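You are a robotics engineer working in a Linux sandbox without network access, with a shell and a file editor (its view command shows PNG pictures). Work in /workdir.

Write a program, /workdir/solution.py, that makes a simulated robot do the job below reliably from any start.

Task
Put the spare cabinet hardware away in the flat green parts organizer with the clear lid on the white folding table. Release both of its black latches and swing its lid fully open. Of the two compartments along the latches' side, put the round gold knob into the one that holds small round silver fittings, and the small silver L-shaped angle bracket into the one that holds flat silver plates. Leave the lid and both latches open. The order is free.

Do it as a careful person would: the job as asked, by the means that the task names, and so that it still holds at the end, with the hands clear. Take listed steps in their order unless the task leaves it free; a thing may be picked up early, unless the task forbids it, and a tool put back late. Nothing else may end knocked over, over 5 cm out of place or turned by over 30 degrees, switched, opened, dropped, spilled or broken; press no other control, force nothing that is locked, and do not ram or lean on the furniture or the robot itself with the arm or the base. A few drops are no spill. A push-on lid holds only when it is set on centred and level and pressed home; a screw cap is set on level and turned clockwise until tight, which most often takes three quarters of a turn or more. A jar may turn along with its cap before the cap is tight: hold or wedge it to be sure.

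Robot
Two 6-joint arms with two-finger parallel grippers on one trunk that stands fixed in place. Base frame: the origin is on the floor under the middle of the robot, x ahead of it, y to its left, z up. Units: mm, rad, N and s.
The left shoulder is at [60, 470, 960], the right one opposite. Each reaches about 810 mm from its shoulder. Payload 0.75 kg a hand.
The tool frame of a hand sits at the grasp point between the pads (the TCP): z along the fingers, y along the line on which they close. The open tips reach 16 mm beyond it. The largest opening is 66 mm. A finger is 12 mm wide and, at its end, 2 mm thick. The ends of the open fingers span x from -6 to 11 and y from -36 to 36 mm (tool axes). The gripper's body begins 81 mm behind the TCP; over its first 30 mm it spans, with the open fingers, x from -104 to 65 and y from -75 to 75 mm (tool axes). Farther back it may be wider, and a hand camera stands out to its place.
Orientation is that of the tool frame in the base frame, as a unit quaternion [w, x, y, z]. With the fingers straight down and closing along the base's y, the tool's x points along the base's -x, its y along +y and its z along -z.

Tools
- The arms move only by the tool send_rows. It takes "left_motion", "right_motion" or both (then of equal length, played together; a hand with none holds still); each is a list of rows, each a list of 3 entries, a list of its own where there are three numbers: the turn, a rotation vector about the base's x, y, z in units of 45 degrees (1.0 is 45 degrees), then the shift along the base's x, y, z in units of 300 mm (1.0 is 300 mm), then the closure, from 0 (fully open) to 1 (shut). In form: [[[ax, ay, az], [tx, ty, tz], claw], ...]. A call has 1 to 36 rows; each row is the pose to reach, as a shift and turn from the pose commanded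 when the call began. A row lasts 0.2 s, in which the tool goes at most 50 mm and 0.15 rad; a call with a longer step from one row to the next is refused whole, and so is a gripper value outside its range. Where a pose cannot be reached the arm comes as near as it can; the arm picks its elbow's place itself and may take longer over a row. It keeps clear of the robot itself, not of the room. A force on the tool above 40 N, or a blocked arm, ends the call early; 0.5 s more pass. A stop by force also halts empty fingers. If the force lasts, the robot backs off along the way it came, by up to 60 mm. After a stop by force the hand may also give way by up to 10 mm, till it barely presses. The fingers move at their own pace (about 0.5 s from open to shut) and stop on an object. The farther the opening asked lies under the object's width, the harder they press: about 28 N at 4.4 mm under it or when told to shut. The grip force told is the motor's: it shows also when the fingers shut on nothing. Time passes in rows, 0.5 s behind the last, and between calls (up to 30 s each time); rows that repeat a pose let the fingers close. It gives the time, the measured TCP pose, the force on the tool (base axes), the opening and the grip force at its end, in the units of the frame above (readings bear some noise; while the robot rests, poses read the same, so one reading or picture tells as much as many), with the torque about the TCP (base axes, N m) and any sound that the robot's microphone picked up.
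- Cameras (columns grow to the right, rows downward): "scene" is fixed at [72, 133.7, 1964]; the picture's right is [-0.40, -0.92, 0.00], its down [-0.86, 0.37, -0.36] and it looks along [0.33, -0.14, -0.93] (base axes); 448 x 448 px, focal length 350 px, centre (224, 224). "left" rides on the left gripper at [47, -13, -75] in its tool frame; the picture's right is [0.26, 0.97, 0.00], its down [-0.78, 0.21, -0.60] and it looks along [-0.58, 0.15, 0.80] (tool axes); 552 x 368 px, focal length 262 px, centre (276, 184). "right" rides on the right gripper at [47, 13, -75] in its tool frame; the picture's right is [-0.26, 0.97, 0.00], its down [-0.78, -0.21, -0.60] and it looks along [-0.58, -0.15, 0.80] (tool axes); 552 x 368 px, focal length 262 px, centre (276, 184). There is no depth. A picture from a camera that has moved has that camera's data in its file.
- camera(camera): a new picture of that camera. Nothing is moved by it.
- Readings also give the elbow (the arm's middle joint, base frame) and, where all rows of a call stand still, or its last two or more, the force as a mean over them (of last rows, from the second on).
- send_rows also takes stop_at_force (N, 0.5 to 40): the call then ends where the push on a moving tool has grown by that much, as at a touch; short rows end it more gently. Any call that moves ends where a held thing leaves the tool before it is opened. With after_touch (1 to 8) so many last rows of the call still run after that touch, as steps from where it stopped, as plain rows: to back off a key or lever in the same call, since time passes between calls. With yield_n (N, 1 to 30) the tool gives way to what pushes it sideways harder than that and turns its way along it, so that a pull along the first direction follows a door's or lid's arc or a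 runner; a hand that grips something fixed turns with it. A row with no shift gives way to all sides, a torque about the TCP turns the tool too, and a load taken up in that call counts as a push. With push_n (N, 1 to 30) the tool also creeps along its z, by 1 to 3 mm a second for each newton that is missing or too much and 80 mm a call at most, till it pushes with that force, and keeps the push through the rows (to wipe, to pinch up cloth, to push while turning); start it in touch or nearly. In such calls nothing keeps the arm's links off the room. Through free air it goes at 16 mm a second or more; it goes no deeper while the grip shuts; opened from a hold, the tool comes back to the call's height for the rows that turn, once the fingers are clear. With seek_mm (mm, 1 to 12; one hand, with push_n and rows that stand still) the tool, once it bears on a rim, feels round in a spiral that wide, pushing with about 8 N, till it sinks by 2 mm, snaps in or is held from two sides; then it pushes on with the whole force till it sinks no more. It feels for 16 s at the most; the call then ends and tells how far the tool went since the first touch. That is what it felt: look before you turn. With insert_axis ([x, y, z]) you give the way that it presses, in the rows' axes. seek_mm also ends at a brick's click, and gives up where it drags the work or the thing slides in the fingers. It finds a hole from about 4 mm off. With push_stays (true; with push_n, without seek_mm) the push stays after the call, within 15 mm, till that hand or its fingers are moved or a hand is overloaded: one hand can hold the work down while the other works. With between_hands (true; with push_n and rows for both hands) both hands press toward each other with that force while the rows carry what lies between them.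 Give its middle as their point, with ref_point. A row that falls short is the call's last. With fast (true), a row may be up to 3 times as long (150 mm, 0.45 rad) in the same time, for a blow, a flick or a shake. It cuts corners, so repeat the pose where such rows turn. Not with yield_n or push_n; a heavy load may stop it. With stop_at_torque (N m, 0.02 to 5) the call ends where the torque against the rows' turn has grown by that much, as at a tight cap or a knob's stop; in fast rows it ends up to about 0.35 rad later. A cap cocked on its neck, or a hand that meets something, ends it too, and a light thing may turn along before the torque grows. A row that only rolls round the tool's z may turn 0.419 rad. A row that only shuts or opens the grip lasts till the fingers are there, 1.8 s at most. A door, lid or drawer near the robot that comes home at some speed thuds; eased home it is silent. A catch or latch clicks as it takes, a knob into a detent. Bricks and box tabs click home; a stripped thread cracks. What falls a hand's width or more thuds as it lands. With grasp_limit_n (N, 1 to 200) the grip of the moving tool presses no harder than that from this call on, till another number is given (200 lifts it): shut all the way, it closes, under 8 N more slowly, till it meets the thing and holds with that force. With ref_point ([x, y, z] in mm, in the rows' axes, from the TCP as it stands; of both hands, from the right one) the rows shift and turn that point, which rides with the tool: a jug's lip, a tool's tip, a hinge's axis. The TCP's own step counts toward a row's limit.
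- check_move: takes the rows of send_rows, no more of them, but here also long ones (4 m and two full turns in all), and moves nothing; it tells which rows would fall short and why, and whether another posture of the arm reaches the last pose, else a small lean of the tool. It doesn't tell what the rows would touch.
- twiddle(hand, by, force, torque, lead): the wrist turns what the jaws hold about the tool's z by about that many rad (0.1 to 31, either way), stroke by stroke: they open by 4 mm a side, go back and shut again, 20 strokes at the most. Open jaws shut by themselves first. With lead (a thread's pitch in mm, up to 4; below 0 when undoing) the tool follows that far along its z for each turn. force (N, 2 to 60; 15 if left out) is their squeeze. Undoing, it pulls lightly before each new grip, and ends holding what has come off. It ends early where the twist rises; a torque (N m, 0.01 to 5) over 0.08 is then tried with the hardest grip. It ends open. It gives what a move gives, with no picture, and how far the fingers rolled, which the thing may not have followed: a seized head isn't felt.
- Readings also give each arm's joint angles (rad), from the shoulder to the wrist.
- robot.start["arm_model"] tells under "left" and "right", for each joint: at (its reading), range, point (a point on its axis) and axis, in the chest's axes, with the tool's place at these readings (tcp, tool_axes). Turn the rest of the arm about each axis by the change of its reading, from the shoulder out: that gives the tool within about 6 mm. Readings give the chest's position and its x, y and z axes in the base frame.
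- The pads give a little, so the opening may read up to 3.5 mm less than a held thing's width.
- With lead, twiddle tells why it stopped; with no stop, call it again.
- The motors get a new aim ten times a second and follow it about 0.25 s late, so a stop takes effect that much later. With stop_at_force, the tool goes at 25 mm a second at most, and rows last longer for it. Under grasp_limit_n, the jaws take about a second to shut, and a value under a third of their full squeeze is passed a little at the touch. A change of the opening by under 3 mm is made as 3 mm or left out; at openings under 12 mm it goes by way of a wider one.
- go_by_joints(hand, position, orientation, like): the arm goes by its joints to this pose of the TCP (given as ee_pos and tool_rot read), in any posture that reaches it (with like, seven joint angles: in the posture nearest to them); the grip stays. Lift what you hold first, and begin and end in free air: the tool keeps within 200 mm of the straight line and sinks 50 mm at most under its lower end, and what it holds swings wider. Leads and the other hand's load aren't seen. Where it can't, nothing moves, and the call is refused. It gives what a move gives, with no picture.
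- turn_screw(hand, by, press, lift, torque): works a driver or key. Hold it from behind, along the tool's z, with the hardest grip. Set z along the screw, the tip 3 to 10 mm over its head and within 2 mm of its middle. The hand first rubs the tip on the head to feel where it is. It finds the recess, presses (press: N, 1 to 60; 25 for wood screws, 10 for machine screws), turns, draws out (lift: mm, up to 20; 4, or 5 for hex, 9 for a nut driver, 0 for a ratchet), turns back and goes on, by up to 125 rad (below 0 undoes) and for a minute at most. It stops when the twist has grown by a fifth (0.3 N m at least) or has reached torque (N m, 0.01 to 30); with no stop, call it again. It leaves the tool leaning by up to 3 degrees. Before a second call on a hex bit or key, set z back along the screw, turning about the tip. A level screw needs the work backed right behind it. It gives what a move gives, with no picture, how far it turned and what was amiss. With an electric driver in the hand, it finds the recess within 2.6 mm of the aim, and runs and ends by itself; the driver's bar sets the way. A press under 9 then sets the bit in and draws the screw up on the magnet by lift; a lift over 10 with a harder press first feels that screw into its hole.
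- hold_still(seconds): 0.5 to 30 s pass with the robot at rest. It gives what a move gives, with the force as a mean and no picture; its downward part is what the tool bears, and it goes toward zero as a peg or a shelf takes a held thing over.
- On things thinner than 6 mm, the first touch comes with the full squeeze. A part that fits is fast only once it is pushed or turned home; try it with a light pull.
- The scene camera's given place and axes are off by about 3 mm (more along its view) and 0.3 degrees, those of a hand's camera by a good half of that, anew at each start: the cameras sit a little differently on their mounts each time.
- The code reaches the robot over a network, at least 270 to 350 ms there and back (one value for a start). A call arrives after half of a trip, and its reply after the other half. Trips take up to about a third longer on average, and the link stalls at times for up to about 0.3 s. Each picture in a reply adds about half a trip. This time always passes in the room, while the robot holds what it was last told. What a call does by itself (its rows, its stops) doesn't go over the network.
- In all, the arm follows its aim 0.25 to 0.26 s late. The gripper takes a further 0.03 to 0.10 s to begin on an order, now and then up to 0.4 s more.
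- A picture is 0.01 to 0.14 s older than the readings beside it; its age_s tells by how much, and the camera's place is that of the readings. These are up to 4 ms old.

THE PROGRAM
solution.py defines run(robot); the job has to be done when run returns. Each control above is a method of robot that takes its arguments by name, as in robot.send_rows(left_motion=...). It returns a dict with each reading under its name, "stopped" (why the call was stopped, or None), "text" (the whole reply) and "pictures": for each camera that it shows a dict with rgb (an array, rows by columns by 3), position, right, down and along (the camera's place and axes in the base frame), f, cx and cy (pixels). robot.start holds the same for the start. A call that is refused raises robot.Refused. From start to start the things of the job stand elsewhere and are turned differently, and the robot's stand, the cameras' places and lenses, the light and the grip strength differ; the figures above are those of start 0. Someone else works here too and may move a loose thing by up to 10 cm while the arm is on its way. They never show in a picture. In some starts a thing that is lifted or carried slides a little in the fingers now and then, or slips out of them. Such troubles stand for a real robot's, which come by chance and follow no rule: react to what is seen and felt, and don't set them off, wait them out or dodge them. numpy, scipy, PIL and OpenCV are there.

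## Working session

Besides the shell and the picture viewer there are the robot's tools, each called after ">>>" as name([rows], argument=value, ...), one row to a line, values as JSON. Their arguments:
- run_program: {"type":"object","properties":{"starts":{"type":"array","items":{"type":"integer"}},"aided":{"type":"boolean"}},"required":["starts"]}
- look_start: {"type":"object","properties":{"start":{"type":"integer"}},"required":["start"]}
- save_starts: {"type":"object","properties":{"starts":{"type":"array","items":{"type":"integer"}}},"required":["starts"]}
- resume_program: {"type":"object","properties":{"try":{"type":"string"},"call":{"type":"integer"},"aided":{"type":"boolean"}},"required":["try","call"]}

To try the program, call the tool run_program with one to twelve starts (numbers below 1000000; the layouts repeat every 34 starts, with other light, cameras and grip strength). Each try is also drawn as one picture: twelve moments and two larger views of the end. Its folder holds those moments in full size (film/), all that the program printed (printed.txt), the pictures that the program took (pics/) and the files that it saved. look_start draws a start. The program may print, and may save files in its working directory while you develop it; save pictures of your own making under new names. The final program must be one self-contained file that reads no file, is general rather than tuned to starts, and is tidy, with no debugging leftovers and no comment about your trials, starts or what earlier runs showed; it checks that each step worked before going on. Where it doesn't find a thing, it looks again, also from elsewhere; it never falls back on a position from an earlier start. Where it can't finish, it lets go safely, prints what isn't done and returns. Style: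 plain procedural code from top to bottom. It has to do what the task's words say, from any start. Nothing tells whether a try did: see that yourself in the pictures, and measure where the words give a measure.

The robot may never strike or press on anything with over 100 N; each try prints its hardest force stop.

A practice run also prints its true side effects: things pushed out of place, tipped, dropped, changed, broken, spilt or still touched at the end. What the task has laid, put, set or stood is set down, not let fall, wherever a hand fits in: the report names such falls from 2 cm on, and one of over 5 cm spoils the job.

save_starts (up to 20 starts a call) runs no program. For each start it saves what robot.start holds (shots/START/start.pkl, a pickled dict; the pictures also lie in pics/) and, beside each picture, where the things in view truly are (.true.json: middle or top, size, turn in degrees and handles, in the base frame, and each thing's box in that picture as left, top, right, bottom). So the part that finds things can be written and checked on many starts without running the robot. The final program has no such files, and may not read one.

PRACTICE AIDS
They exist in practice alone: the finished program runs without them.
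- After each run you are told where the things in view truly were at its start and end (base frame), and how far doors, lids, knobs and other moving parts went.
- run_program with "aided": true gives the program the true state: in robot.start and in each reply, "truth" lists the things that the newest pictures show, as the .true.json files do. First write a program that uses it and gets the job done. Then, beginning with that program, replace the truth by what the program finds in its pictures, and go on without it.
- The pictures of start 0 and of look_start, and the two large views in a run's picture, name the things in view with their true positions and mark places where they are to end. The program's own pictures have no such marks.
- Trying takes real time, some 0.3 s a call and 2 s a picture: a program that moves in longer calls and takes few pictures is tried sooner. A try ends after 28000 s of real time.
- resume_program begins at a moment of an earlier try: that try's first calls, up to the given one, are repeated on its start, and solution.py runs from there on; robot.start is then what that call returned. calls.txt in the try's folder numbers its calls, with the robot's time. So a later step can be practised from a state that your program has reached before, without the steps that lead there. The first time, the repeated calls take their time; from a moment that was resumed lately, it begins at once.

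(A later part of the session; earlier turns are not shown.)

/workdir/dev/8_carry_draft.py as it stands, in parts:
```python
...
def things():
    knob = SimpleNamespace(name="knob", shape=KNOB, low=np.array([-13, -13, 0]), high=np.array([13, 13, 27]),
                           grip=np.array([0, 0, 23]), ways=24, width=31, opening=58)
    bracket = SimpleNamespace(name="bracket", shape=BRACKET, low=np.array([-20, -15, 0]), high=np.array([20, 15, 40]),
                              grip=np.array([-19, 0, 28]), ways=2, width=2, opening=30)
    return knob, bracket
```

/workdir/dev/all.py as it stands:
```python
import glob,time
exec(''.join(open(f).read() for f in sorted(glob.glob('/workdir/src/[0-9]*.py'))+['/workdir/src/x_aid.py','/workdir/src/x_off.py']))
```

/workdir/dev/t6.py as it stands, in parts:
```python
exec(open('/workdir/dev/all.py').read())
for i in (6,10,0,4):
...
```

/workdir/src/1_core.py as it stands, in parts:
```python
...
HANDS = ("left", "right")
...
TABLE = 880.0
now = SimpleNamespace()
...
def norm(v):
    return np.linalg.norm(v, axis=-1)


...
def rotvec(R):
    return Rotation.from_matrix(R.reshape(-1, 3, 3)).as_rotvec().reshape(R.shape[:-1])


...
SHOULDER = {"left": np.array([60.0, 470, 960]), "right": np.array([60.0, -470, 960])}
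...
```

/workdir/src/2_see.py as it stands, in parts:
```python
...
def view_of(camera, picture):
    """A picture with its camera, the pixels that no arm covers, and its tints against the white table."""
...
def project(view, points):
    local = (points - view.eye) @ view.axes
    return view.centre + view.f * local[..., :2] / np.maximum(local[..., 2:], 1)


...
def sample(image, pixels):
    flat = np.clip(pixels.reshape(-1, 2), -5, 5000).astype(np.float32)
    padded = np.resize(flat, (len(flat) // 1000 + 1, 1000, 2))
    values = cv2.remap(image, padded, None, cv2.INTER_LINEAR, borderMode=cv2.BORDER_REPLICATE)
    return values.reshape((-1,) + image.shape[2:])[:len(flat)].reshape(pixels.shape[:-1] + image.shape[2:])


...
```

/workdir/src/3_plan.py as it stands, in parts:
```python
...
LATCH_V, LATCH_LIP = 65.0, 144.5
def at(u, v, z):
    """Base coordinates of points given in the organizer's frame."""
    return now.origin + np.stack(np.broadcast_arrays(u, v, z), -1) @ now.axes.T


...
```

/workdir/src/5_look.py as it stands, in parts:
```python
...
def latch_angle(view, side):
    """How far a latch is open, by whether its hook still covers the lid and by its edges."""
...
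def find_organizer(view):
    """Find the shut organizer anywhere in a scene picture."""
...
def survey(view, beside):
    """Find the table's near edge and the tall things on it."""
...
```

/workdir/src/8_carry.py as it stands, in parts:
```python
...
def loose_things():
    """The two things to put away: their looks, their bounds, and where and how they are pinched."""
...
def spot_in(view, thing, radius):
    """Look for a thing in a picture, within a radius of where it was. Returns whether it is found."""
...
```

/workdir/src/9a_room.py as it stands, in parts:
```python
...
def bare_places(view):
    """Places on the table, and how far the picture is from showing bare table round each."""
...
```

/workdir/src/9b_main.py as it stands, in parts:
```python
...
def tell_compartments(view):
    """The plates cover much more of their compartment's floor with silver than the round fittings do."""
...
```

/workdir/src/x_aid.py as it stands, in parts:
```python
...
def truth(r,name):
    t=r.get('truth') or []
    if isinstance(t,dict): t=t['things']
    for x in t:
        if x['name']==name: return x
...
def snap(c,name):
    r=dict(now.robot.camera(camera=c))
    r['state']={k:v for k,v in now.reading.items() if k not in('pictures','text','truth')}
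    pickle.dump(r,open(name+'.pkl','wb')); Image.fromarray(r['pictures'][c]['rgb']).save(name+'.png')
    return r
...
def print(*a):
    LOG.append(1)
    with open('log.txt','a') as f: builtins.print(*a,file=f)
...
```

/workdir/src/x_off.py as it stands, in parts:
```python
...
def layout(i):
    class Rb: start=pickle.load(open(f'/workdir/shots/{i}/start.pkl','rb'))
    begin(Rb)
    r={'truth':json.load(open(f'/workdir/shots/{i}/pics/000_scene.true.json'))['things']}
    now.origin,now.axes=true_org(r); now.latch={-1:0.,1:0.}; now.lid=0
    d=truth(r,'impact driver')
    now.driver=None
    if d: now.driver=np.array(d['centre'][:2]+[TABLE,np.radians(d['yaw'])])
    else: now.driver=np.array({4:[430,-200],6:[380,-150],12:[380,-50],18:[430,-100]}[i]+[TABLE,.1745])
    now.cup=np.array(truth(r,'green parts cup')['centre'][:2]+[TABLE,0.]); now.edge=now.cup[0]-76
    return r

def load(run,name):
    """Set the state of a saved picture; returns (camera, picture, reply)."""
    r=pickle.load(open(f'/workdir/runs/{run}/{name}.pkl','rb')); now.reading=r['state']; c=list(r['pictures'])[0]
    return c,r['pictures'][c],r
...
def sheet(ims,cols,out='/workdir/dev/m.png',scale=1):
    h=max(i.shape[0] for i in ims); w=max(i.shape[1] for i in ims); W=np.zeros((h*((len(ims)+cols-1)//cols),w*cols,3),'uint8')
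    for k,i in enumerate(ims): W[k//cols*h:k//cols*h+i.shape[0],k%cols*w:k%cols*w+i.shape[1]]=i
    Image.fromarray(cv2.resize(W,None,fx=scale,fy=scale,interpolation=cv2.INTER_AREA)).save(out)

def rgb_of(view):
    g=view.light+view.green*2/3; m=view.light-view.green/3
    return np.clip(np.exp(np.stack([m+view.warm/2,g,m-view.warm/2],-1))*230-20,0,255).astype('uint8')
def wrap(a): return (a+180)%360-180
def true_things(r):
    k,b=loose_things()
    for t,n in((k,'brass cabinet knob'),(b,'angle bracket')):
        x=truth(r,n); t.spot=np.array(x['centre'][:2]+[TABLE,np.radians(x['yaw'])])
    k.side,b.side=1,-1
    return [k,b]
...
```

View /workdir/runs/023_start19/film.png

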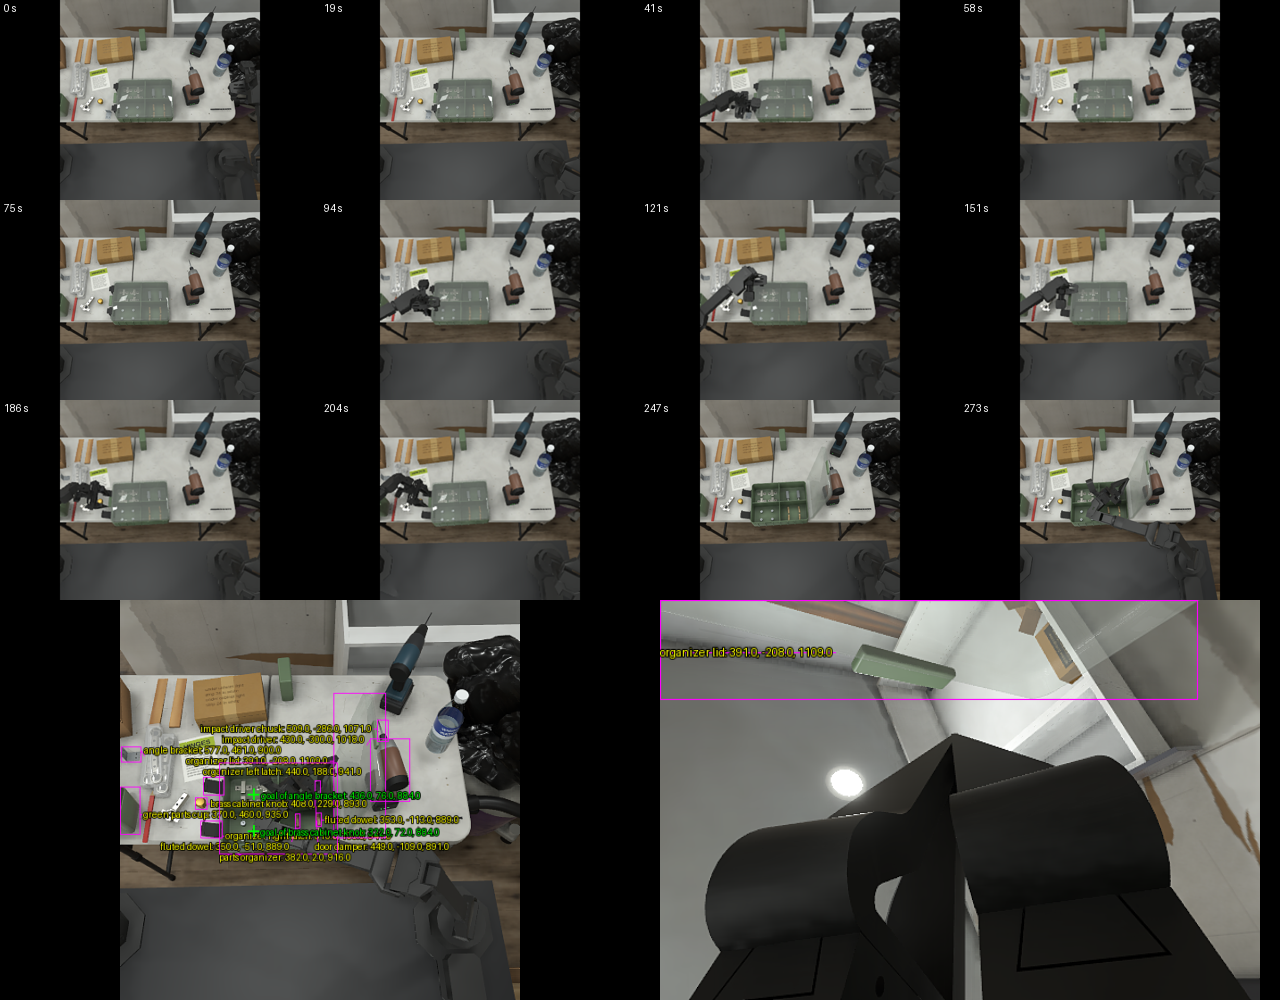

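```bash
cd /workdir; grep -n -A14 'raised' runs/023_start25/log.txt | cut -c1-140 | head -40; grep -n "scene" runs/023_start25/calls.txt | head -20; ls runs/023_start25/film
```

```text
79:raised right t 133.0 tip [  98.1   -4.1 1138.5] F [-7.5, -13.7, -12.5] w 59.9   
80-      TRUE left latch 60 right latch 60 lid 36 moved [-7.9 -5.3] 1.7
81-    above 0.93 [ 1.2  0.5  0.2 -0.4]
82-    lid angle 0.00 0.79
83-    above 0.95 [-0.2  0.2  0.2 -0.6]
84-    spot knob [408.   56.4 880.    0. ] 338.75
85-    spot bracket [314.2  77.5 880.    2. ] 352.85
86-    best pose 6.94 [-6.6 -9.   0. ] 2.45
87-    delivery knob 32.34
88-    delivery bracket 11.73
89-    slide left [0. 0. 0.] 0.00
90-    lift right 1.32 ('tilt', np.int64(22)) ('roll', np.int64(1)) ('last', np.float64(36.0))
91-    sight right [0.63] [ 0.1 -0.1 -0.3  0.  -0.5 -0.3  0.1  0.2  0.1 -0.4 -0.7 -0.5]
92-    sight right [0.62] [-0.2  0.1  0.1 -0.3  0.9  0.2  0.  -0.   0.2 -0.1  0.   0.4]
93-to tab right t 154.4 tip [178.3   2.7 979.9] F [1.2, 1.3, 5.0] w 65.9   
00_0s.png
01_12s.png
02_46s.png
03_73s.png
04_96s.png
05_114s.png
06_151s.png
07_190s.png
08_218s.png
09_255s.png
10_335s.png
11_337s.png
```

```bash
cd /workdir; cat > dev/v11.py <<'E'
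exec(open('/workdir/dev/all.py').read())
import sys
def note(*a): pass
ims=[]
for i in map(int,sys.argv[1:]):
    r=layout(i); view=view_of('scene',now.robot.start['pictures']['scene'])
    y,x=np.meshgrid(np.arange(760,-760,-1.9),np.arange(860,200,-1.9)); im=sample(rgb_of(view),project(view,np.stack([x,y,0*x+TABLE],-1))).copy()
    px=lambda p:(int((760-p[1])/1.9),int((860-p[0])/1.9))
    pl,m=bare_places(view)
    for p,k in zip(pl,m):
        if k<0.2: cv2.circle(im,px(p),1,(0,0,255) if k<0.06 else (255,0,0),-1)
    for h in HANDS: cv2.circle(im,px(SHOULDER[h]),int(580/1.9),(255,255,0),1)
    cv2.putText(im,str(i),(5,20),0,.7,(255,255,0),2); ims.append(im)
sheet(ims,2)
E
export OMP_NUM_THREADS=1; python dev/v11.py 19 14 7 22 11 28 13 26
```

```text
(no output)
```

View /workdir/dev/m.png

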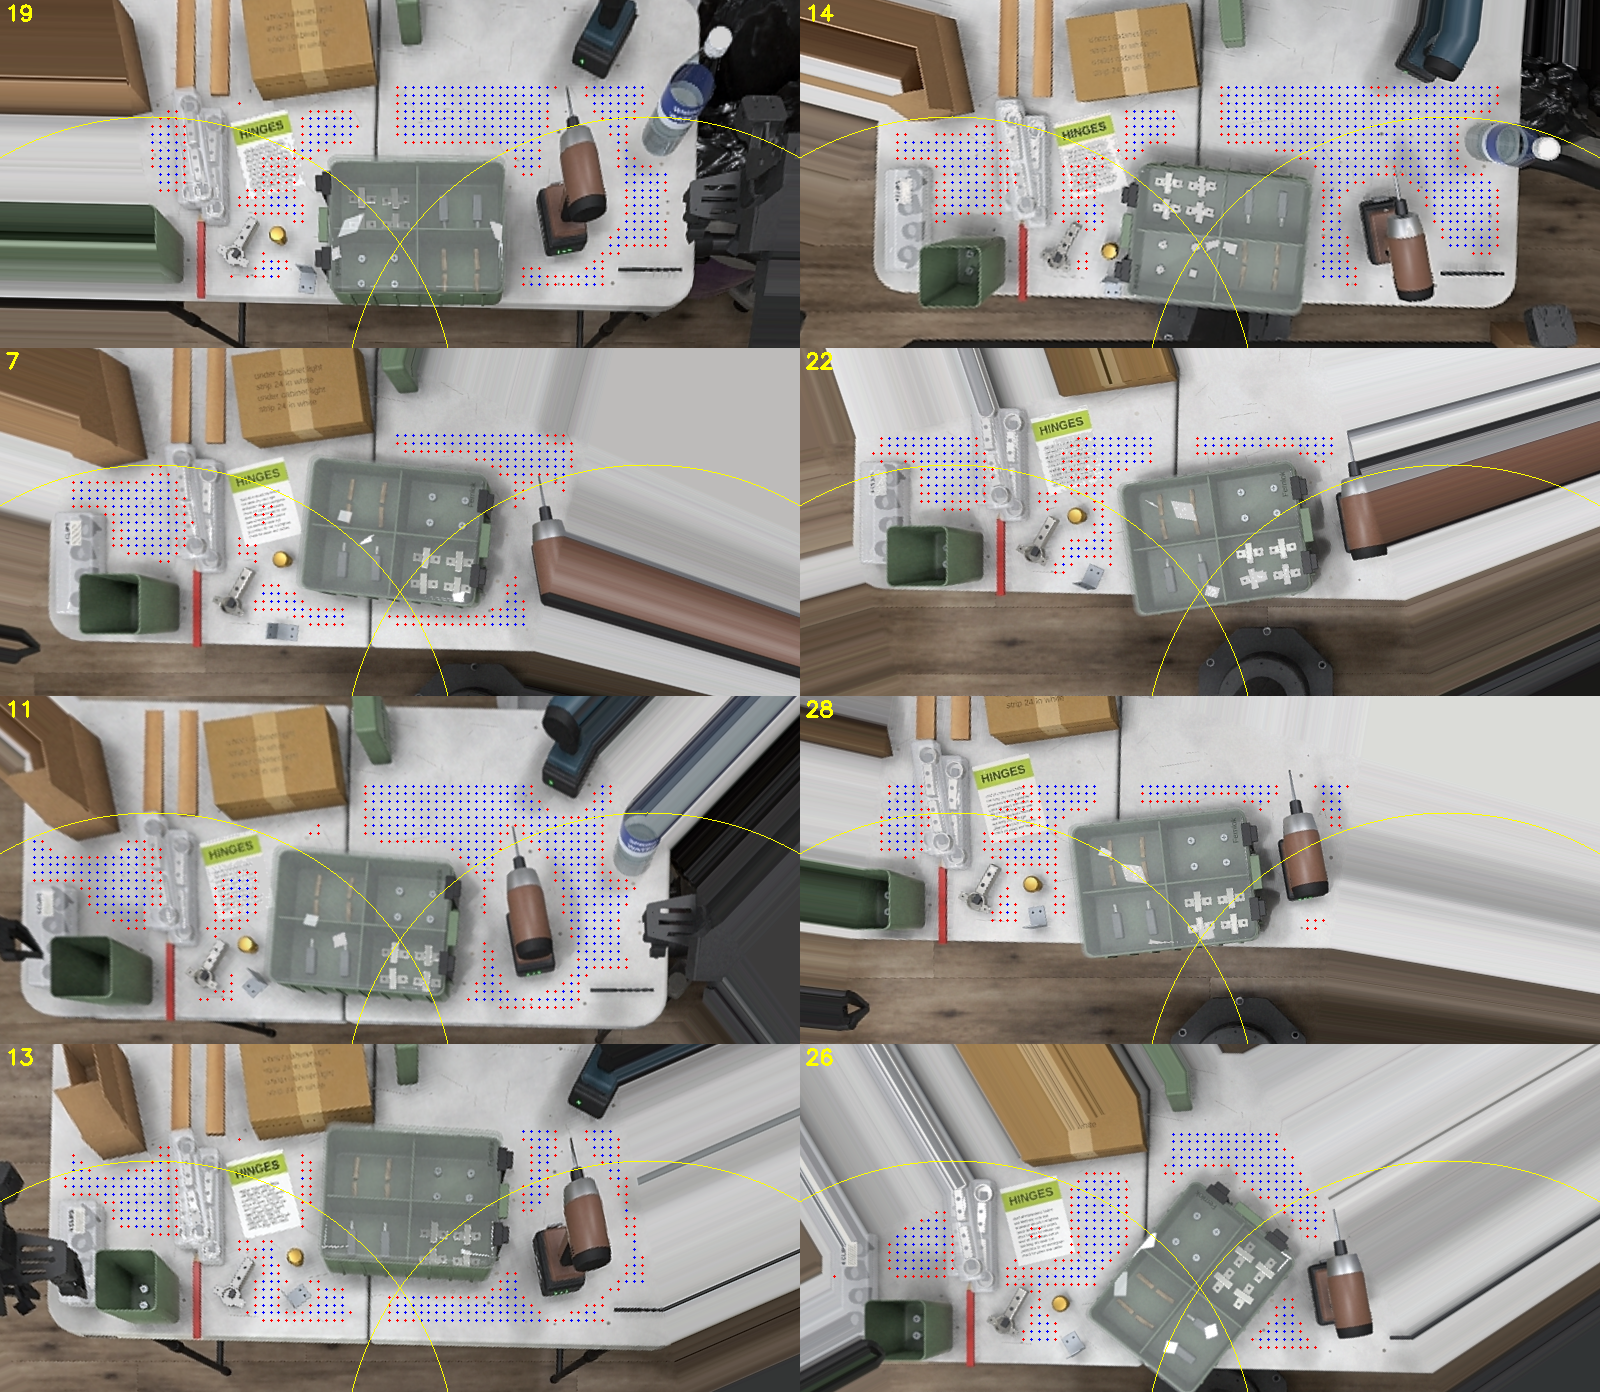

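```bash
cd /workdir; python - <<'E'
import json,glob,numpy as np
seen={}
fs=glob.glob('shots/*/pics/*.true.json')
import pickle
def add(things):
    cup=[x for x in things if x['name']=='green parts cup']
    if not cup: return
    c=np.array(cup[0]['centre'][:2]+[0])
    for x in things:
        if 'centre' in x and not any(k in x['name'] for k in ('organizer','knob','bracket','fitting','dowel','damper','mounting','impact')):
            seen.setdefault(x['name'],[]).append((tuple((np.array(x['centre'])-c).round()),x.get('size'),x.get('yaw'),x.get('foot_top_z'),x.get('pivot') and tuple((np.array(x['pivot'])-c).round()),x.get('now')))
for f in fs: add(json.load(open(f))['things'])
for f in glob.glob('runs/02[1-3]*/*.pkl'):
    r=pickle.load(open(f,'rb'))
    if isinstance(r,dict) and r.get('truth'): add(r['truth'])
for k,v in seen.items(): print(k,len(v),str(v[0]).replace('np.float64',''), len(set(a[0] for a in v)))
E
```

```text
plinth clip pack 58 (((80.0), (130.0), (896.0)), [190.0, 70.0, 32.0], 0.0, [880.0, 912.0], None, None) 1
green parts cup 120 (((0.0), (0.0), (935.0)), [105.0, 105.0, 110.0], -90.0, [880.0, 990.0], None, None) 1
lid 57 (((230.0), (-950.0), (1120.0)), [33.0, 33.0, 13.0], -90.0, [1113.0, 1126.0], None, None) 1
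twist drill bit 106 (((-20.0), (-930.0), (884.0)), [120.0, 8.0, 8.0], -90.0, [880.0, 888.0], None, None) 1
carpenter pencil 81 (((-3.0), (-80.0), (883.0)), [145.0, 14.0, 7.0], 0.0, [880.0, 887.0], None, None) 2
cup hinge 36 (((30.0), (-160.0), (888.0)), [96.0, 34.0, 17.0], -30.0, [880.0, 897.0], None, None) 1
hinge pack 39 (((190.0), (-85.0), (919.0)), [210.0, 42.0, 26.0], 9.0, [906.0, 932.0], None, None) 3
water bottle 10 (((230.0), (-950.0), (1001.0)), [72.0, 72.0, 243.0], -90.0, [880.0, 1123.0], None, None) 1
hinge leaflet 4 (((200.0), (-205.0), (880.0)), None, None, None, None, None) 1
```

```bash
cd /workdir; cat > dev/v12.py <<'E'
exec(open('/workdir/dev/all.py').read())
import sys
def note(*a): out.extend(a)
layout(0); ims=[]; rows=[]
for f in sorted(glob.glob('/workdir/runs/*/latch*.pkl')):
    d=pickle.load(open(f,'rb')); view=SimpleNamespace(**{k:(v.astype('float32') if getattr(v,'size',0)>99 else v) for k,v in d['view'].items()})
    now.origin,now.axes,now.latch,side=d['origin'],d['axes'],d['latch'],d['side']; out=[]
    a=latch_angle(view,side); rows.append((d['angle'],a,out[2],f[14:-4]))
    u,v=np.meshgrid(np.arange(115,235,.8),side*LATCH_V+np.arange(-45,45,.8)); im=sample(rgb_of(view),project(view,at(u,v,977+0*u))).copy()
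    cv2.putText(im,'%.0f %.0f'%(d['angle'],a),(2,12),0,.45,(255,255,0),1); ims.append((d['angle'],im))
rows.sort(); print(' | '.join('%.0f %.0f %.2f'%r[:3] for r in rows))
sheet([im for _,im in sorted(ims,key=lambda x:x[0])],10)
E
export OMP_NUM_THREADS=1; python dev/v12.py
```

```text
0 0 0.69 | 0 15 0.63 | 21 20 0.00 | 22 25 0.00 | 27 25 0.00 | 28 30 0.00 | 29 30 0.12 | 31 30 0.11 | 31 35 0.13 | 32 30 0.00 | 32 35 0.00 | 44 50 0.00 | 60 50 0.00 | 60 60 0.00 | 60 60 0.00 | 60 60 0.00 | 60 60 0.10 | 60 60 0.14 | 60 60 0.20 | 60 60 0.29
```

View /workdir/dev/m.png

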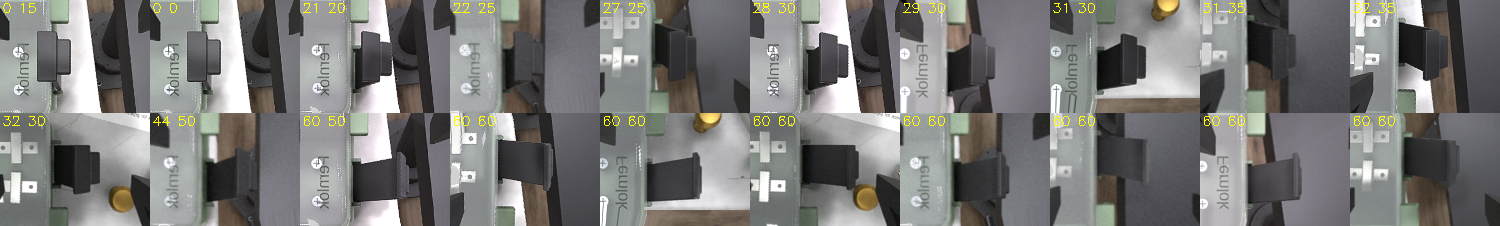

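>>> save_starts(starts=[34,41,45,47,53,56,60,62])

```text
shots/34: start.pkl, pics/000_scene.true.json, pics/000_right.true.json, pics/000_left.true.json
shots/41: start.pkl, pics/000_scene.true.json, pics/000_right.true.json, pics/000_left.true.json
shots/45: start.pkl, pics/000_scene.true.json, pics/000_right.true.json, pics/000_left.true.json
shots/47: start.pkl, pics/000_scene.true.json, pics/000_right.true.json, pics/000_left.true.json
shots/53: start.pkl, pics/000_scene.true.json, pics/000_right.true.json, pics/000_left.true.json
shots/56: start.pkl, pics/000_scene.true.json, pics/000_right.true.json, pics/000_left.true.json
shots/60: start.pkl, pics/000_scene.true.json, pics/000_right.true.json, pics/000_left.true.json
shots/62: start.pkl, pics/000_scene.true.json, pics/000_right.true.json, pics/000_left.true.json
```

```bash
cd /workdir; python - <<'E'
from PIL import Image
import glob
W=Image.new('RGB',(300*6,300*3+10))
for k,i in enumerate([0,34,7,41,11,45,13,47,19,53,22,56,26,60,28,62]):
    f=glob.glob(f'shots/{i}/pics/000_scene.png')[0]; W.paste(Image.open(f).resize((300,300)),(k%6*300,k//6*300))
W.save('dev/m2.png')
E
for s in 6 10 25; do ls runs/023_start$s/pics/*.png | tail -14 | xargs -n1 basename | tr '\n' ' '; echo; done
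```

```text
117_left.png 120_left.png 123_scene.png 125_left.png 127_left.png 133_left.png 145_left.png 148_left.png 150_left.png 157_left.png 159_left.png 170_left.png 173_scene.png 174_scene.png 
150_scene.png 153_scene.png 154_scene.png 156_right.png 161_right.png 171_right.png 182_right.png 184_right.png 186_right.png 195_right.png 197_right.png 209_right.png 212_scene.png 213_scene.png 
176_right.png 178_right.png 183_right.png 191_right.png 194_right.png 205_right.png 208_right.png 212_right.png 222_right.png 231_right.png 234_scene.png 246_scene.png 247_scene.png 248_scene.png 
```

View /workdir/dev/m2.png

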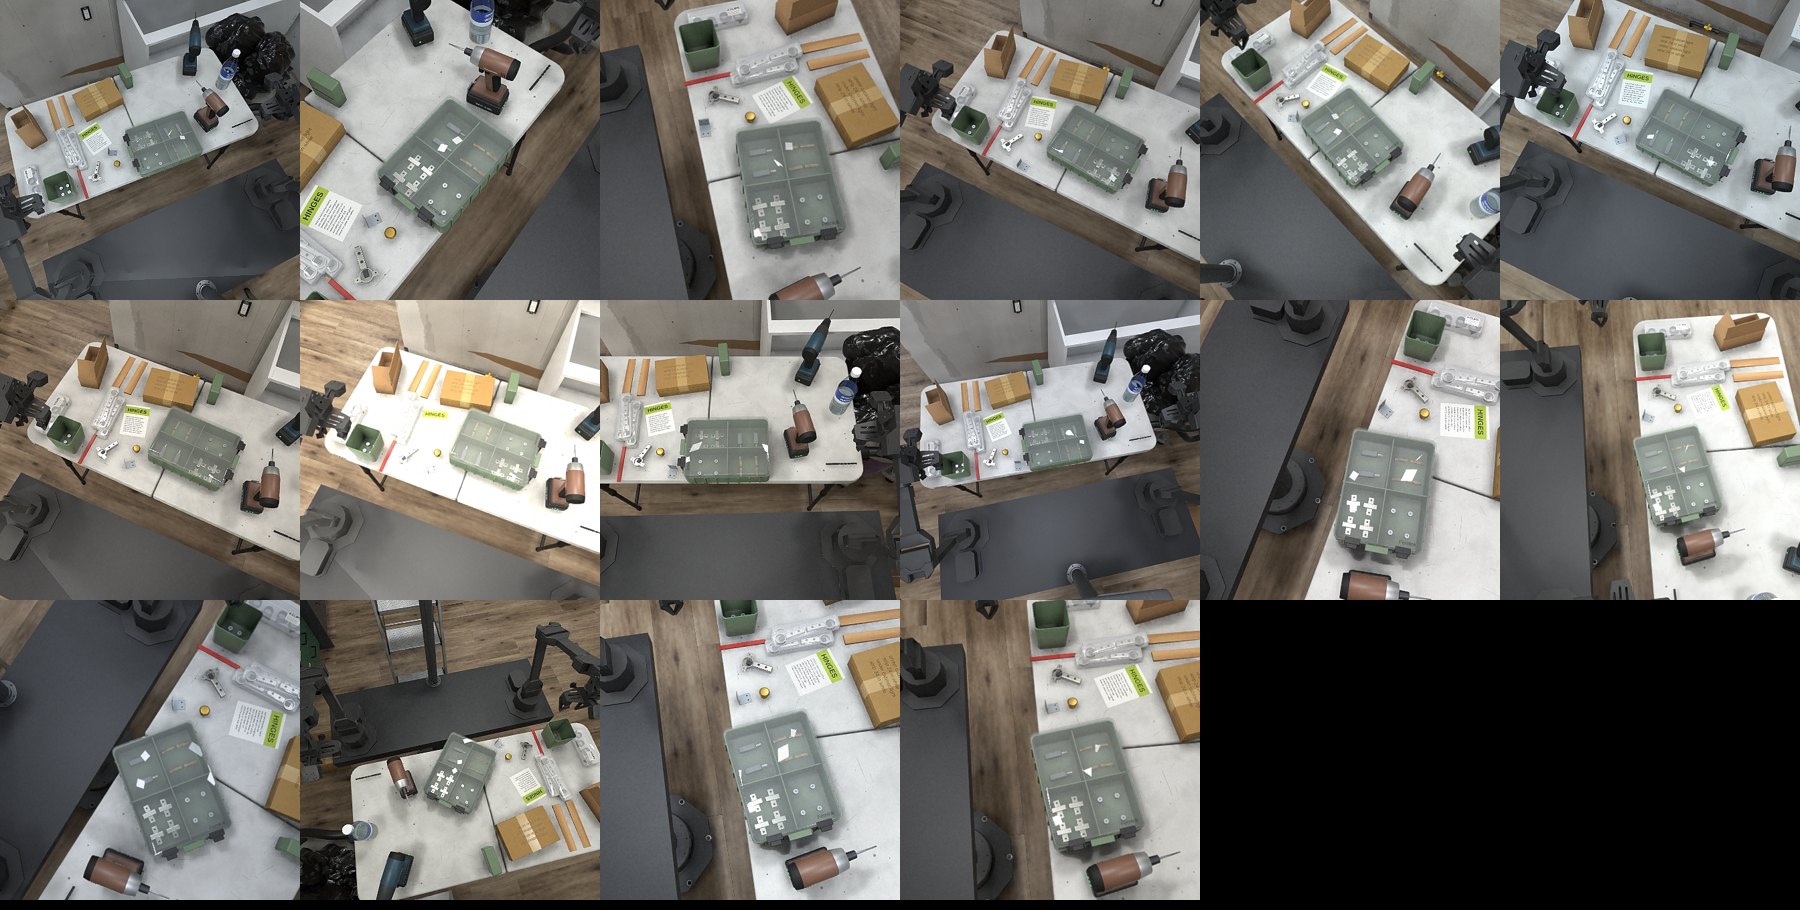

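>>> save_starts(starts=[35,36,37,38,39,40,42,43,44,46,48,49,50,51,52,54,55,57,58,59])

```text
shots/35: start.pkl, pics/000_scene.true.json, pics/000_right.true.json, pics/000_left.true.json
shots/36: start.pkl, pics/000_scene.true.json, pics/000_right.true.json, pics/000_left.true.json
shots/37: start.pkl, pics/000_scene.true.json, pics/000_right.true.json, pics/000_left.true.json
shots/38: start.pkl, pics/000_scene.true.json, pics/000_right.true.json, pics/000_left.true.json
shots/39: start.pkl, pics/000_scene.true.json, pics/000_right.true.json, pics/000_left.true.json
shots/40: start.pkl, pics/000_scene.true.json, pics/000_right.true.json, pics/000_left.true.json
shots/42: start.pkl, pics/000_scene.true.json, pics/000_right.true.json, pics/000_left.true.json
shots/43: start.pkl, pics/000_scene.true.json, pics/000_right.true.json, pics/000_left.true.json
shots/44: start.pkl, pics/000_scene.true.json, pics/000_right.true.json, pics/000_left.true.json
shots/46: start.pkl, pics/000_scene.true.json, pics/000_right.true.json, pics/000_left.true.json
shots/48: start.pkl, pics/000_scene.true.json, pics/000_right.true.json, pics/000_left.true.json
shots/49: start.pkl, pics/000_scene.true.json, pics/000_right.true.json, pics/000_left.true.json
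shots/50: start.pkl, pics/000_scene.true.json, pics/000_right.true.json, pics/000_left.true.json
shots/51: start.pkl, pics/000_scene.true.json, pics/000_right.true.json, pics/000_left.true.json
shots/52: start.pkl, pics/000_scene.true.json, pics/000_right.true.json, pics/000_left.true.json
shots/54: start.pkl, pics/000_scene.true.json, pics/000_right.true.json, pics/000_left.true.json
shots/55: start.pkl, pics/000_scene.true.json, pics/000_right.true.json, pics/000_left.true.json
shots/57: start.pkl, pics/000_scene.true.json, pics/000_right.true.json, pics/000_left.true.json
shots/58: start.pkl, pics/000_scene.true.json, pics/000_right.true.json, pics/000_left.true.json
shots/59: start.pkl, pics/000_scene.true.json, pics/000_right.true.json, pics/000_left.true.json
```

>>> save_starts(starts=[61,63,64,65,66,67,68,69,70,71,72,73,74,75,76,77,78,79,80,81])

```text
shots/61: start.pkl, pics/000_scene.true.json, pics/000_right.true.json, pics/000_left.true.json
shots/63: start.pkl, pics/000_scene.true.json, pics/000_right.true.json, pics/000_left.true.json
shots/64: start.pkl, pics/000_scene.true.json, pics/000_right.true.json, pics/000_left.true.json
shots/65: start.pkl, pics/000_scene.true.json, pics/000_right.true.json, pics/000_left.true.json
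shots/66: start.pkl, pics/000_scene.true.json, pics/000_right.true.json, pics/000_left.true.json
shots/67: start.pkl, pics/000_scene.true.json, pics/000_right.true.json, pics/000_left.true.json
shots/68: start.pkl, pics/000_scene.true.json, pics/000_right.true.json, pics/000_left.true.json
shots/69: start.pkl, pics/000_scene.true.json, pics/000_right.true.json, pics/000_left.true.json
shots/70: start.pkl, pics/000_scene.true.json, pics/000_right.true.json, pics/000_left.true.json
shots/71: start.pkl, pics/000_scene.true.json, pics/000_right.true.json, pics/000_left.true.json
shots/72: start.pkl, pics/000_scene.true.json, pics/000_right.true.json, pics/000_left.true.json
shots/73: start.pkl, pics/000_scene.true.json, pics/000_right.true.json, pics/000_left.true.json
shots/74: start.pkl, pics/000_scene.true.json, pics/000_right.true.json, pics/000_left.true.json
shots/75: start.pkl, pics/000_scene.true.json, pics/000_right.true.json, pics/000_left.true.json
shots/76: start.pkl, pics/000_scene.true.json, pics/000_right.true.json, pics/000_left.true.json
shots/77: start.pkl, pics/000_scene.true.json, pics/000_right.true.json, pics/000_left.true.json
shots/78: start.pkl, pics/000_scene.true.json, pics/000_right.true.json, pics/000_left.true.json
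shots/79: start.pkl, pics/000_scene.true.json, pics/000_right.true.json, pics/000_left.true.json
shots/80: start.pkl, pics/000_scene.true.json, pics/000_right.true.json, pics/000_left.true.json
shots/81: start.pkl, pics/000_scene.true.json, pics/000_right.true.json, pics/000_left.true.json
```

>>> save_starts(starts=[82,83,84,85,86,87,88,89,90,91,92,93,94,95,96,97,98,99,100,101])

```text
shots/82: start.pkl, pics/000_scene.true.json, pics/000_right.true.json, pics/000_left.true.json
shots/83: start.pkl, pics/000_scene.true.json, pics/000_right.true.json, pics/000_left.true.json
shots/84: start.pkl, pics/000_scene.true.json, pics/000_right.true.json, pics/000_left.true.json
shots/85: start.pkl, pics/000_scene.true.json, pics/000_right.true.json, pics/000_left.true.json
shots/86: start.pkl, pics/000_scene.true.json, pics/000_right.true.json, pics/000_left.true.json
shots/87: start.pkl, pics/000_scene.true.json, pics/000_right.true.json, pics/000_left.true.json
shots/88: start.pkl, pics/000_scene.true.json, pics/000_right.true.json, pics/000_left.true.json
shots/89: start.pkl, pics/000_scene.true.json, pics/000_right.true.json, pics/000_left.true.json
shots/90: start.pkl, pics/000_scene.true.json, pics/000_right.true.json, pics/000_left.true.json
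shots/91: start.pkl, pics/000_scene.true.json, pics/000_right.true.json, pics/000_left.true.json
shots/92: start.pkl, pics/000_scene.true.json, pics/000_right.true.json, pics/000_left.true.json
shots/93: start.pkl, pics/000_scene.true.json, pics/000_right.true.json, pics/000_left.true.json
shots/94: start.pkl, pics/000_scene.true.json, pics/000_right.true.json, pics/000_left.true.json
shots/95: start.pkl, pics/000_scene.true.json, pics/000_right.true.json, pics/000_left.true.json
shots/96: start.pkl, pics/000_scene.true.json, pics/000_right.true.json, pics/000_left.true.json
shots/97: start.pkl, pics/000_scene.true.json, pics/000_right.true.json, pics/000_left.true.json
shots/98: start.pkl, pics/000_scene.true.json, pics/000_right.true.json, pics/000_left.true.json
shots/99: start.pkl, pics/000_scene.true.json, pics/000_right.true.json, pics/000_left.true.json
shots/100: start.pkl, pics/000_scene.true.json, pics/000_right.true.json, pics/000_left.true.json
shots/101: start.pkl, pics/000_scene.true.json, pics/000_right.true.json, pics/000_left.true.json
```

```bash
cd /workdir; python - <<'E'
s=open('src/x_off.py').read()
s=s.replace("18:[430,-100]}[i]+","18:[430,-100]}.get(i%34,[0,0])+")
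s=s.replace("""    now.cup=np.array(truth(r,'green parts cup')['centre'][:2]+[TABLE,0.]); now.edge=now.cup[0]-76
""","""    r0={'truth':json.load(open(f'/workdir/shots/{i%34}/pics/000_scene.true.json'))['things']}
    if not d and truth(r0,'impact driver'): d=truth(r0,'impact driver'); now.driver=np.array(d['centre'][:2]+[TABLE,np.radians(d['yaw'])])
    now.cup=np.array(truth(r0,'green parts cup')['centre'][:2]+[TABLE,0.]); now.edge=now.cup[0]-76
""")
open('src/x_off.py','w').write(s)
E
cat > dev/v13.py <<'E'
exec(open('/workdir/dev/all.py').read())
import sys
def note(*a): out.append(a)
for i in range(int(sys.argv[1]),102,2):
    r=layout(i); T=dict(vars(now)); tt=true_things(r); out=[]; bad=[]
    V={c:view_of(c,p) for c,p in now.robot.start['pictures'].items()}
    clip=np.mean(now.robot.start['pictures']['scene']['rgb'].min(-1)>249)
    ok=find_organizer(V['scene']); e=norm(now.origin-T['origin']); a=np.degrees(norm(rotvec(now.axes@T['axes'].T)))
    if not ok or e>6 or a>1.5: bad.append('ORG %s %.0f %.1f %s'%(ok,e,a,out[-1])); now.origin,now.axes=T['origin'],T['axes']
    survey(V['scene'],V['left'])
    if abs(now.edge-T['edge'])>10: bad.append('edge %.0f'%(now.edge-T['edge']))
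    for n in('driver','cup'):
        x=getattr(now,n)
        if x is None: bad.append(n+' none')
        elif norm(x[:2]-T[n][:2])>18 or (n=='driver' and abs(wrap(np.degrees(x[3]-T[n][3])))>15): bad.append('%s %.0f %.0f'%(n,norm(x[:2]-T[n][:2]),wrap(np.degrees(x[3]-T[n][3]))))
    now.things=loose_things(); tell_compartments(V['scene'])
    if now.things[0].side!=1: bad.append('SIDE')
    for th,t in zip(now.things,tt):
        f=spot_in(V['scene'],th,100); sp,ar=out[-1][2:]
        if not f or norm(th.spot[:2]-t.spot[:2])>12: bad.append('%s %s %.0f area %.0f'%(th.name,f,norm(sp[:2]-t.spot[:2]),ar))
    if bad or clip>.05: print(i,'clip %.2f'%clip,'|'.join(bad),flush=True)
E
export OMP_NUM_THREADS=1; python dev/v13.py 0 > /tmp/a0 & python dev/v13.py 1 > /tmp/a1; wait; sort -n /tmp/a0 /tmp/a1
```

```text
1 clip 0.07 
2 clip 0.00 ORG True 6 0.0 ('organizer', np.float64(39483.685853606454), [np.float32(0.90145475), np.float32(0.36910498)])|cup 23 4
3 clip 0.00 ORG True 10 0.9 ('organizer', np.float64(42010.88310031934), [np.float32(0.71441126), np.float32(0.2357394)])
5 clip 0.02 cup 34 180
6 clip 0.00 ORG True 6 0.7 ('organizer', np.float64(36627.980517687945), [np.float32(0.3304653), np.float32(0.7652992)])|edge -12
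8 clip 0.01 ORG True 8 0.2 ('organizer', np.float64(36778.125549955344), [np.float32(0.335389), np.float32(0.76576865)])
11 clip 0.00 bracket True 782 area 525
12 clip 0.01 edge -14
13 clip 0.00 ORG True 8 0.1 ('organizer', np.float64(39628.91096384863), [np.float32(0.40849915), np.float32(0.93340063)])
14 clip 0.01 ORG True 7 0.6 ('organizer', np.float64(42504.749354895794), [np.float32(0.88996017), np.float32(0.36980972)])|bracket True 16 area 628
15 clip 0.00 edge -14
17 clip 0.00 edge -16
18 clip 0.01 edge -12|cup 30 104
19 clip 0.01 edge -18
20 clip 0.01 ORG True 10 0.5 ('organizer', np.float64(38358.534145535195), [np.float32(0.34033734), np.float32(0.8669595)])
22 clip 0.01 cup 19 -86
24 clip 0.15 ORG True 11 0.1 ('organizer', np.float64(36089.18979849826), [np.float32(0.19832377), np.float32(0.73309827)])|knob True 13 area 426|bracket True 16 area 445
25 clip 0.03 bracket True 738 area 545
27 clip 0.00 cup 39 3
28 clip 0.00 ORG True 7 0.3 ('organizer', np.float64(34721.29866804792), [np.float32(0.7227164), np.float32(0.319246)])
30 clip 0.02 ORG True 7 0.7 ('organizer', np.float64(37607.374377220876), [np.float32(0.9282764), np.float32(0.34626776)])|edge -16
31 clip 0.02 cup 23 -90
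33 clip 0.00 bracket True 820 area 619
34 clip 0.00 ORG True 7 0.6 ('organizer', np.float64(33545.40280594211), [np.float32(0.9455758), np.float32(0.3511007)])
35 clip 0.00 ORG True 7 0.3 ('organizer', np.float64(41298.19869893501), [np.float32(0.94831), np.float32(0.32047883)])
36 clip 0.00 ORG True 7 1.2 ('organizer', np.float64(43250.97143110503), [np.float32(0.3630714), np.float32(0.803422)])|cup 22 91
37 clip 0.00 ORG True 10 0.7 ('organizer', np.float64(43032.743852626554), [np.float32(0.7271982), np.float32(0.25933212)])|edge 12
39 clip 0.02 cup 31 89
40 clip 0.00 ORG True 8 0.3 ('organizer', np.float64(37666.76658150374), [np.float32(0.30684876), np.float32(0.78154904)])
41 clip 0.00 ORG True 6 0.8 ('organizer', np.float64(39045.25149873007), [np.float32(0.38997382), np.float32(0.91936845)])
43 clip 0.00 ORG True 13 0.5 ('organizer', np.float64(36536.54383445801), [np.float32(0.78785115), np.float32(0.2899742)])|driver 20 -1|knob True 13 area 431
45 clip 0.00 edge -12
46 clip 0.00 edge -16
47 clip 0.18 edge -12|bracket False 464 area -5
48 clip 0.00 cup 23 -82
49 clip 0.00 ORG True 8 0.3 ('organizer', np.float64(37174.41068192485), [np.float32(0.884101), np.float32(0.32706788)])
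51 clip 0.00 cup 28 -4
52 clip 0.00 ORG True 13 0.6 ('organizer', np.float64(37722.16362187774), [np.float32(0.2984681), np.float32(0.6694782)])|cup 29 8
53 clip 0.00 ORG True 9 0.3 ('organizer', np.float64(37454.468796424364), [np.float32(0.86590743), np.float32(0.3906742)])
55 clip 0.00 ORG True 8 0.4 ('organizer', np.float64(39382.161603951274), [np.float32(0.9449756), np.float32(0.40070912)])|bracket True 689 area 773
56 clip 0.03 cup 19 2
57 clip 0.00 ORG True 8 0.1 ('organizer', np.float64(39071.73922846295), [np.float32(0.34051585), np.float32(0.5772368)])
59 clip 0.00 ORG True 8 0.1 ('organizer', np.float64(38501.41066606208), [np.float32(0.2751026), np.float32(0.8788261)])|edge -14|bracket True 12 area 445
61 clip 0.00 cup 38 3
65 clip 0.00 ORG True 10 0.6 ('organizer', np.float64(41278.0016351472), [np.float32(0.8327673), np.float32(0.33551484)])|edge -14
67 clip 0.03 ORG True 10 0.0 ('organizer', np.float64(35391.15730354593), [np.float32(0.3205661), np.float32(0.79729337)])|bracket True 12 area 718
70 clip 0.00 cup 28 7
71 clip 0.00 ORG True 9 0.4 ('organizer', np.float64(40403.501477080805), [np.float32(0.9391243), np.float32(0.3399844)])
73 clip 0.00 cup 21 166
74 clip 0.00 edge -20
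75 clip 0.00 ORG True 7 0.2 ('organizer', np.float64(41001.09551708087), [np.float32(0.9081396), np.float32(0.2552218)])
78 clip 0.00 ORG True 8 0.3 ('organizer', np.float64(40396.44241023888), [np.float32(0.3889671), np.float32(0.9334155)])
79 clip 0.00 edge -18
80 clip 0.00 edge -12
82 clip 0.00 knob False 6 area 58
83 clip 0.11 
85 clip 0.00 cup 31 -5
86 clip 0.00 edge -12|cup 29 98
87 clip 0.01 edge -16
90 clip 0.00 cup 19 -89
91 clip 0.01 cup 22 -92
93 clip 0.01 ORG True 6 0.0 ('organizer', np.float64(38165.30894493675), [np.float32(0.84844345), np.float32(0.25782415)])|bracket True 743 area 729
95 clip 0.00 edge -20
96 clip 0.00 ORG True 10 0.2 ('organizer', np.float64(31574.257934805773), [np.float32(0.353279), np.float32(0.7439858)])|bracket True 13 area 362
97 clip 0.00 edge -20
98 clip 0.00 ORG True 8 0.2 ('organizer', np.float64(39156.38259060974), [np.float32(0.36904404), np.float32(0.96434397)])|edge -12
99 clip 0.01 ORG True 9 0.1 ('organizer', np.float64(38338.68408399002), [np.float32(0.2571586), np.float32(0.8925119)])
100 clip 0.00 ORG True 10 0.6 ('organizer', np.float64(37709.196079783025), [np.float32(0.8304131), np.float32(0.3272521)])
```

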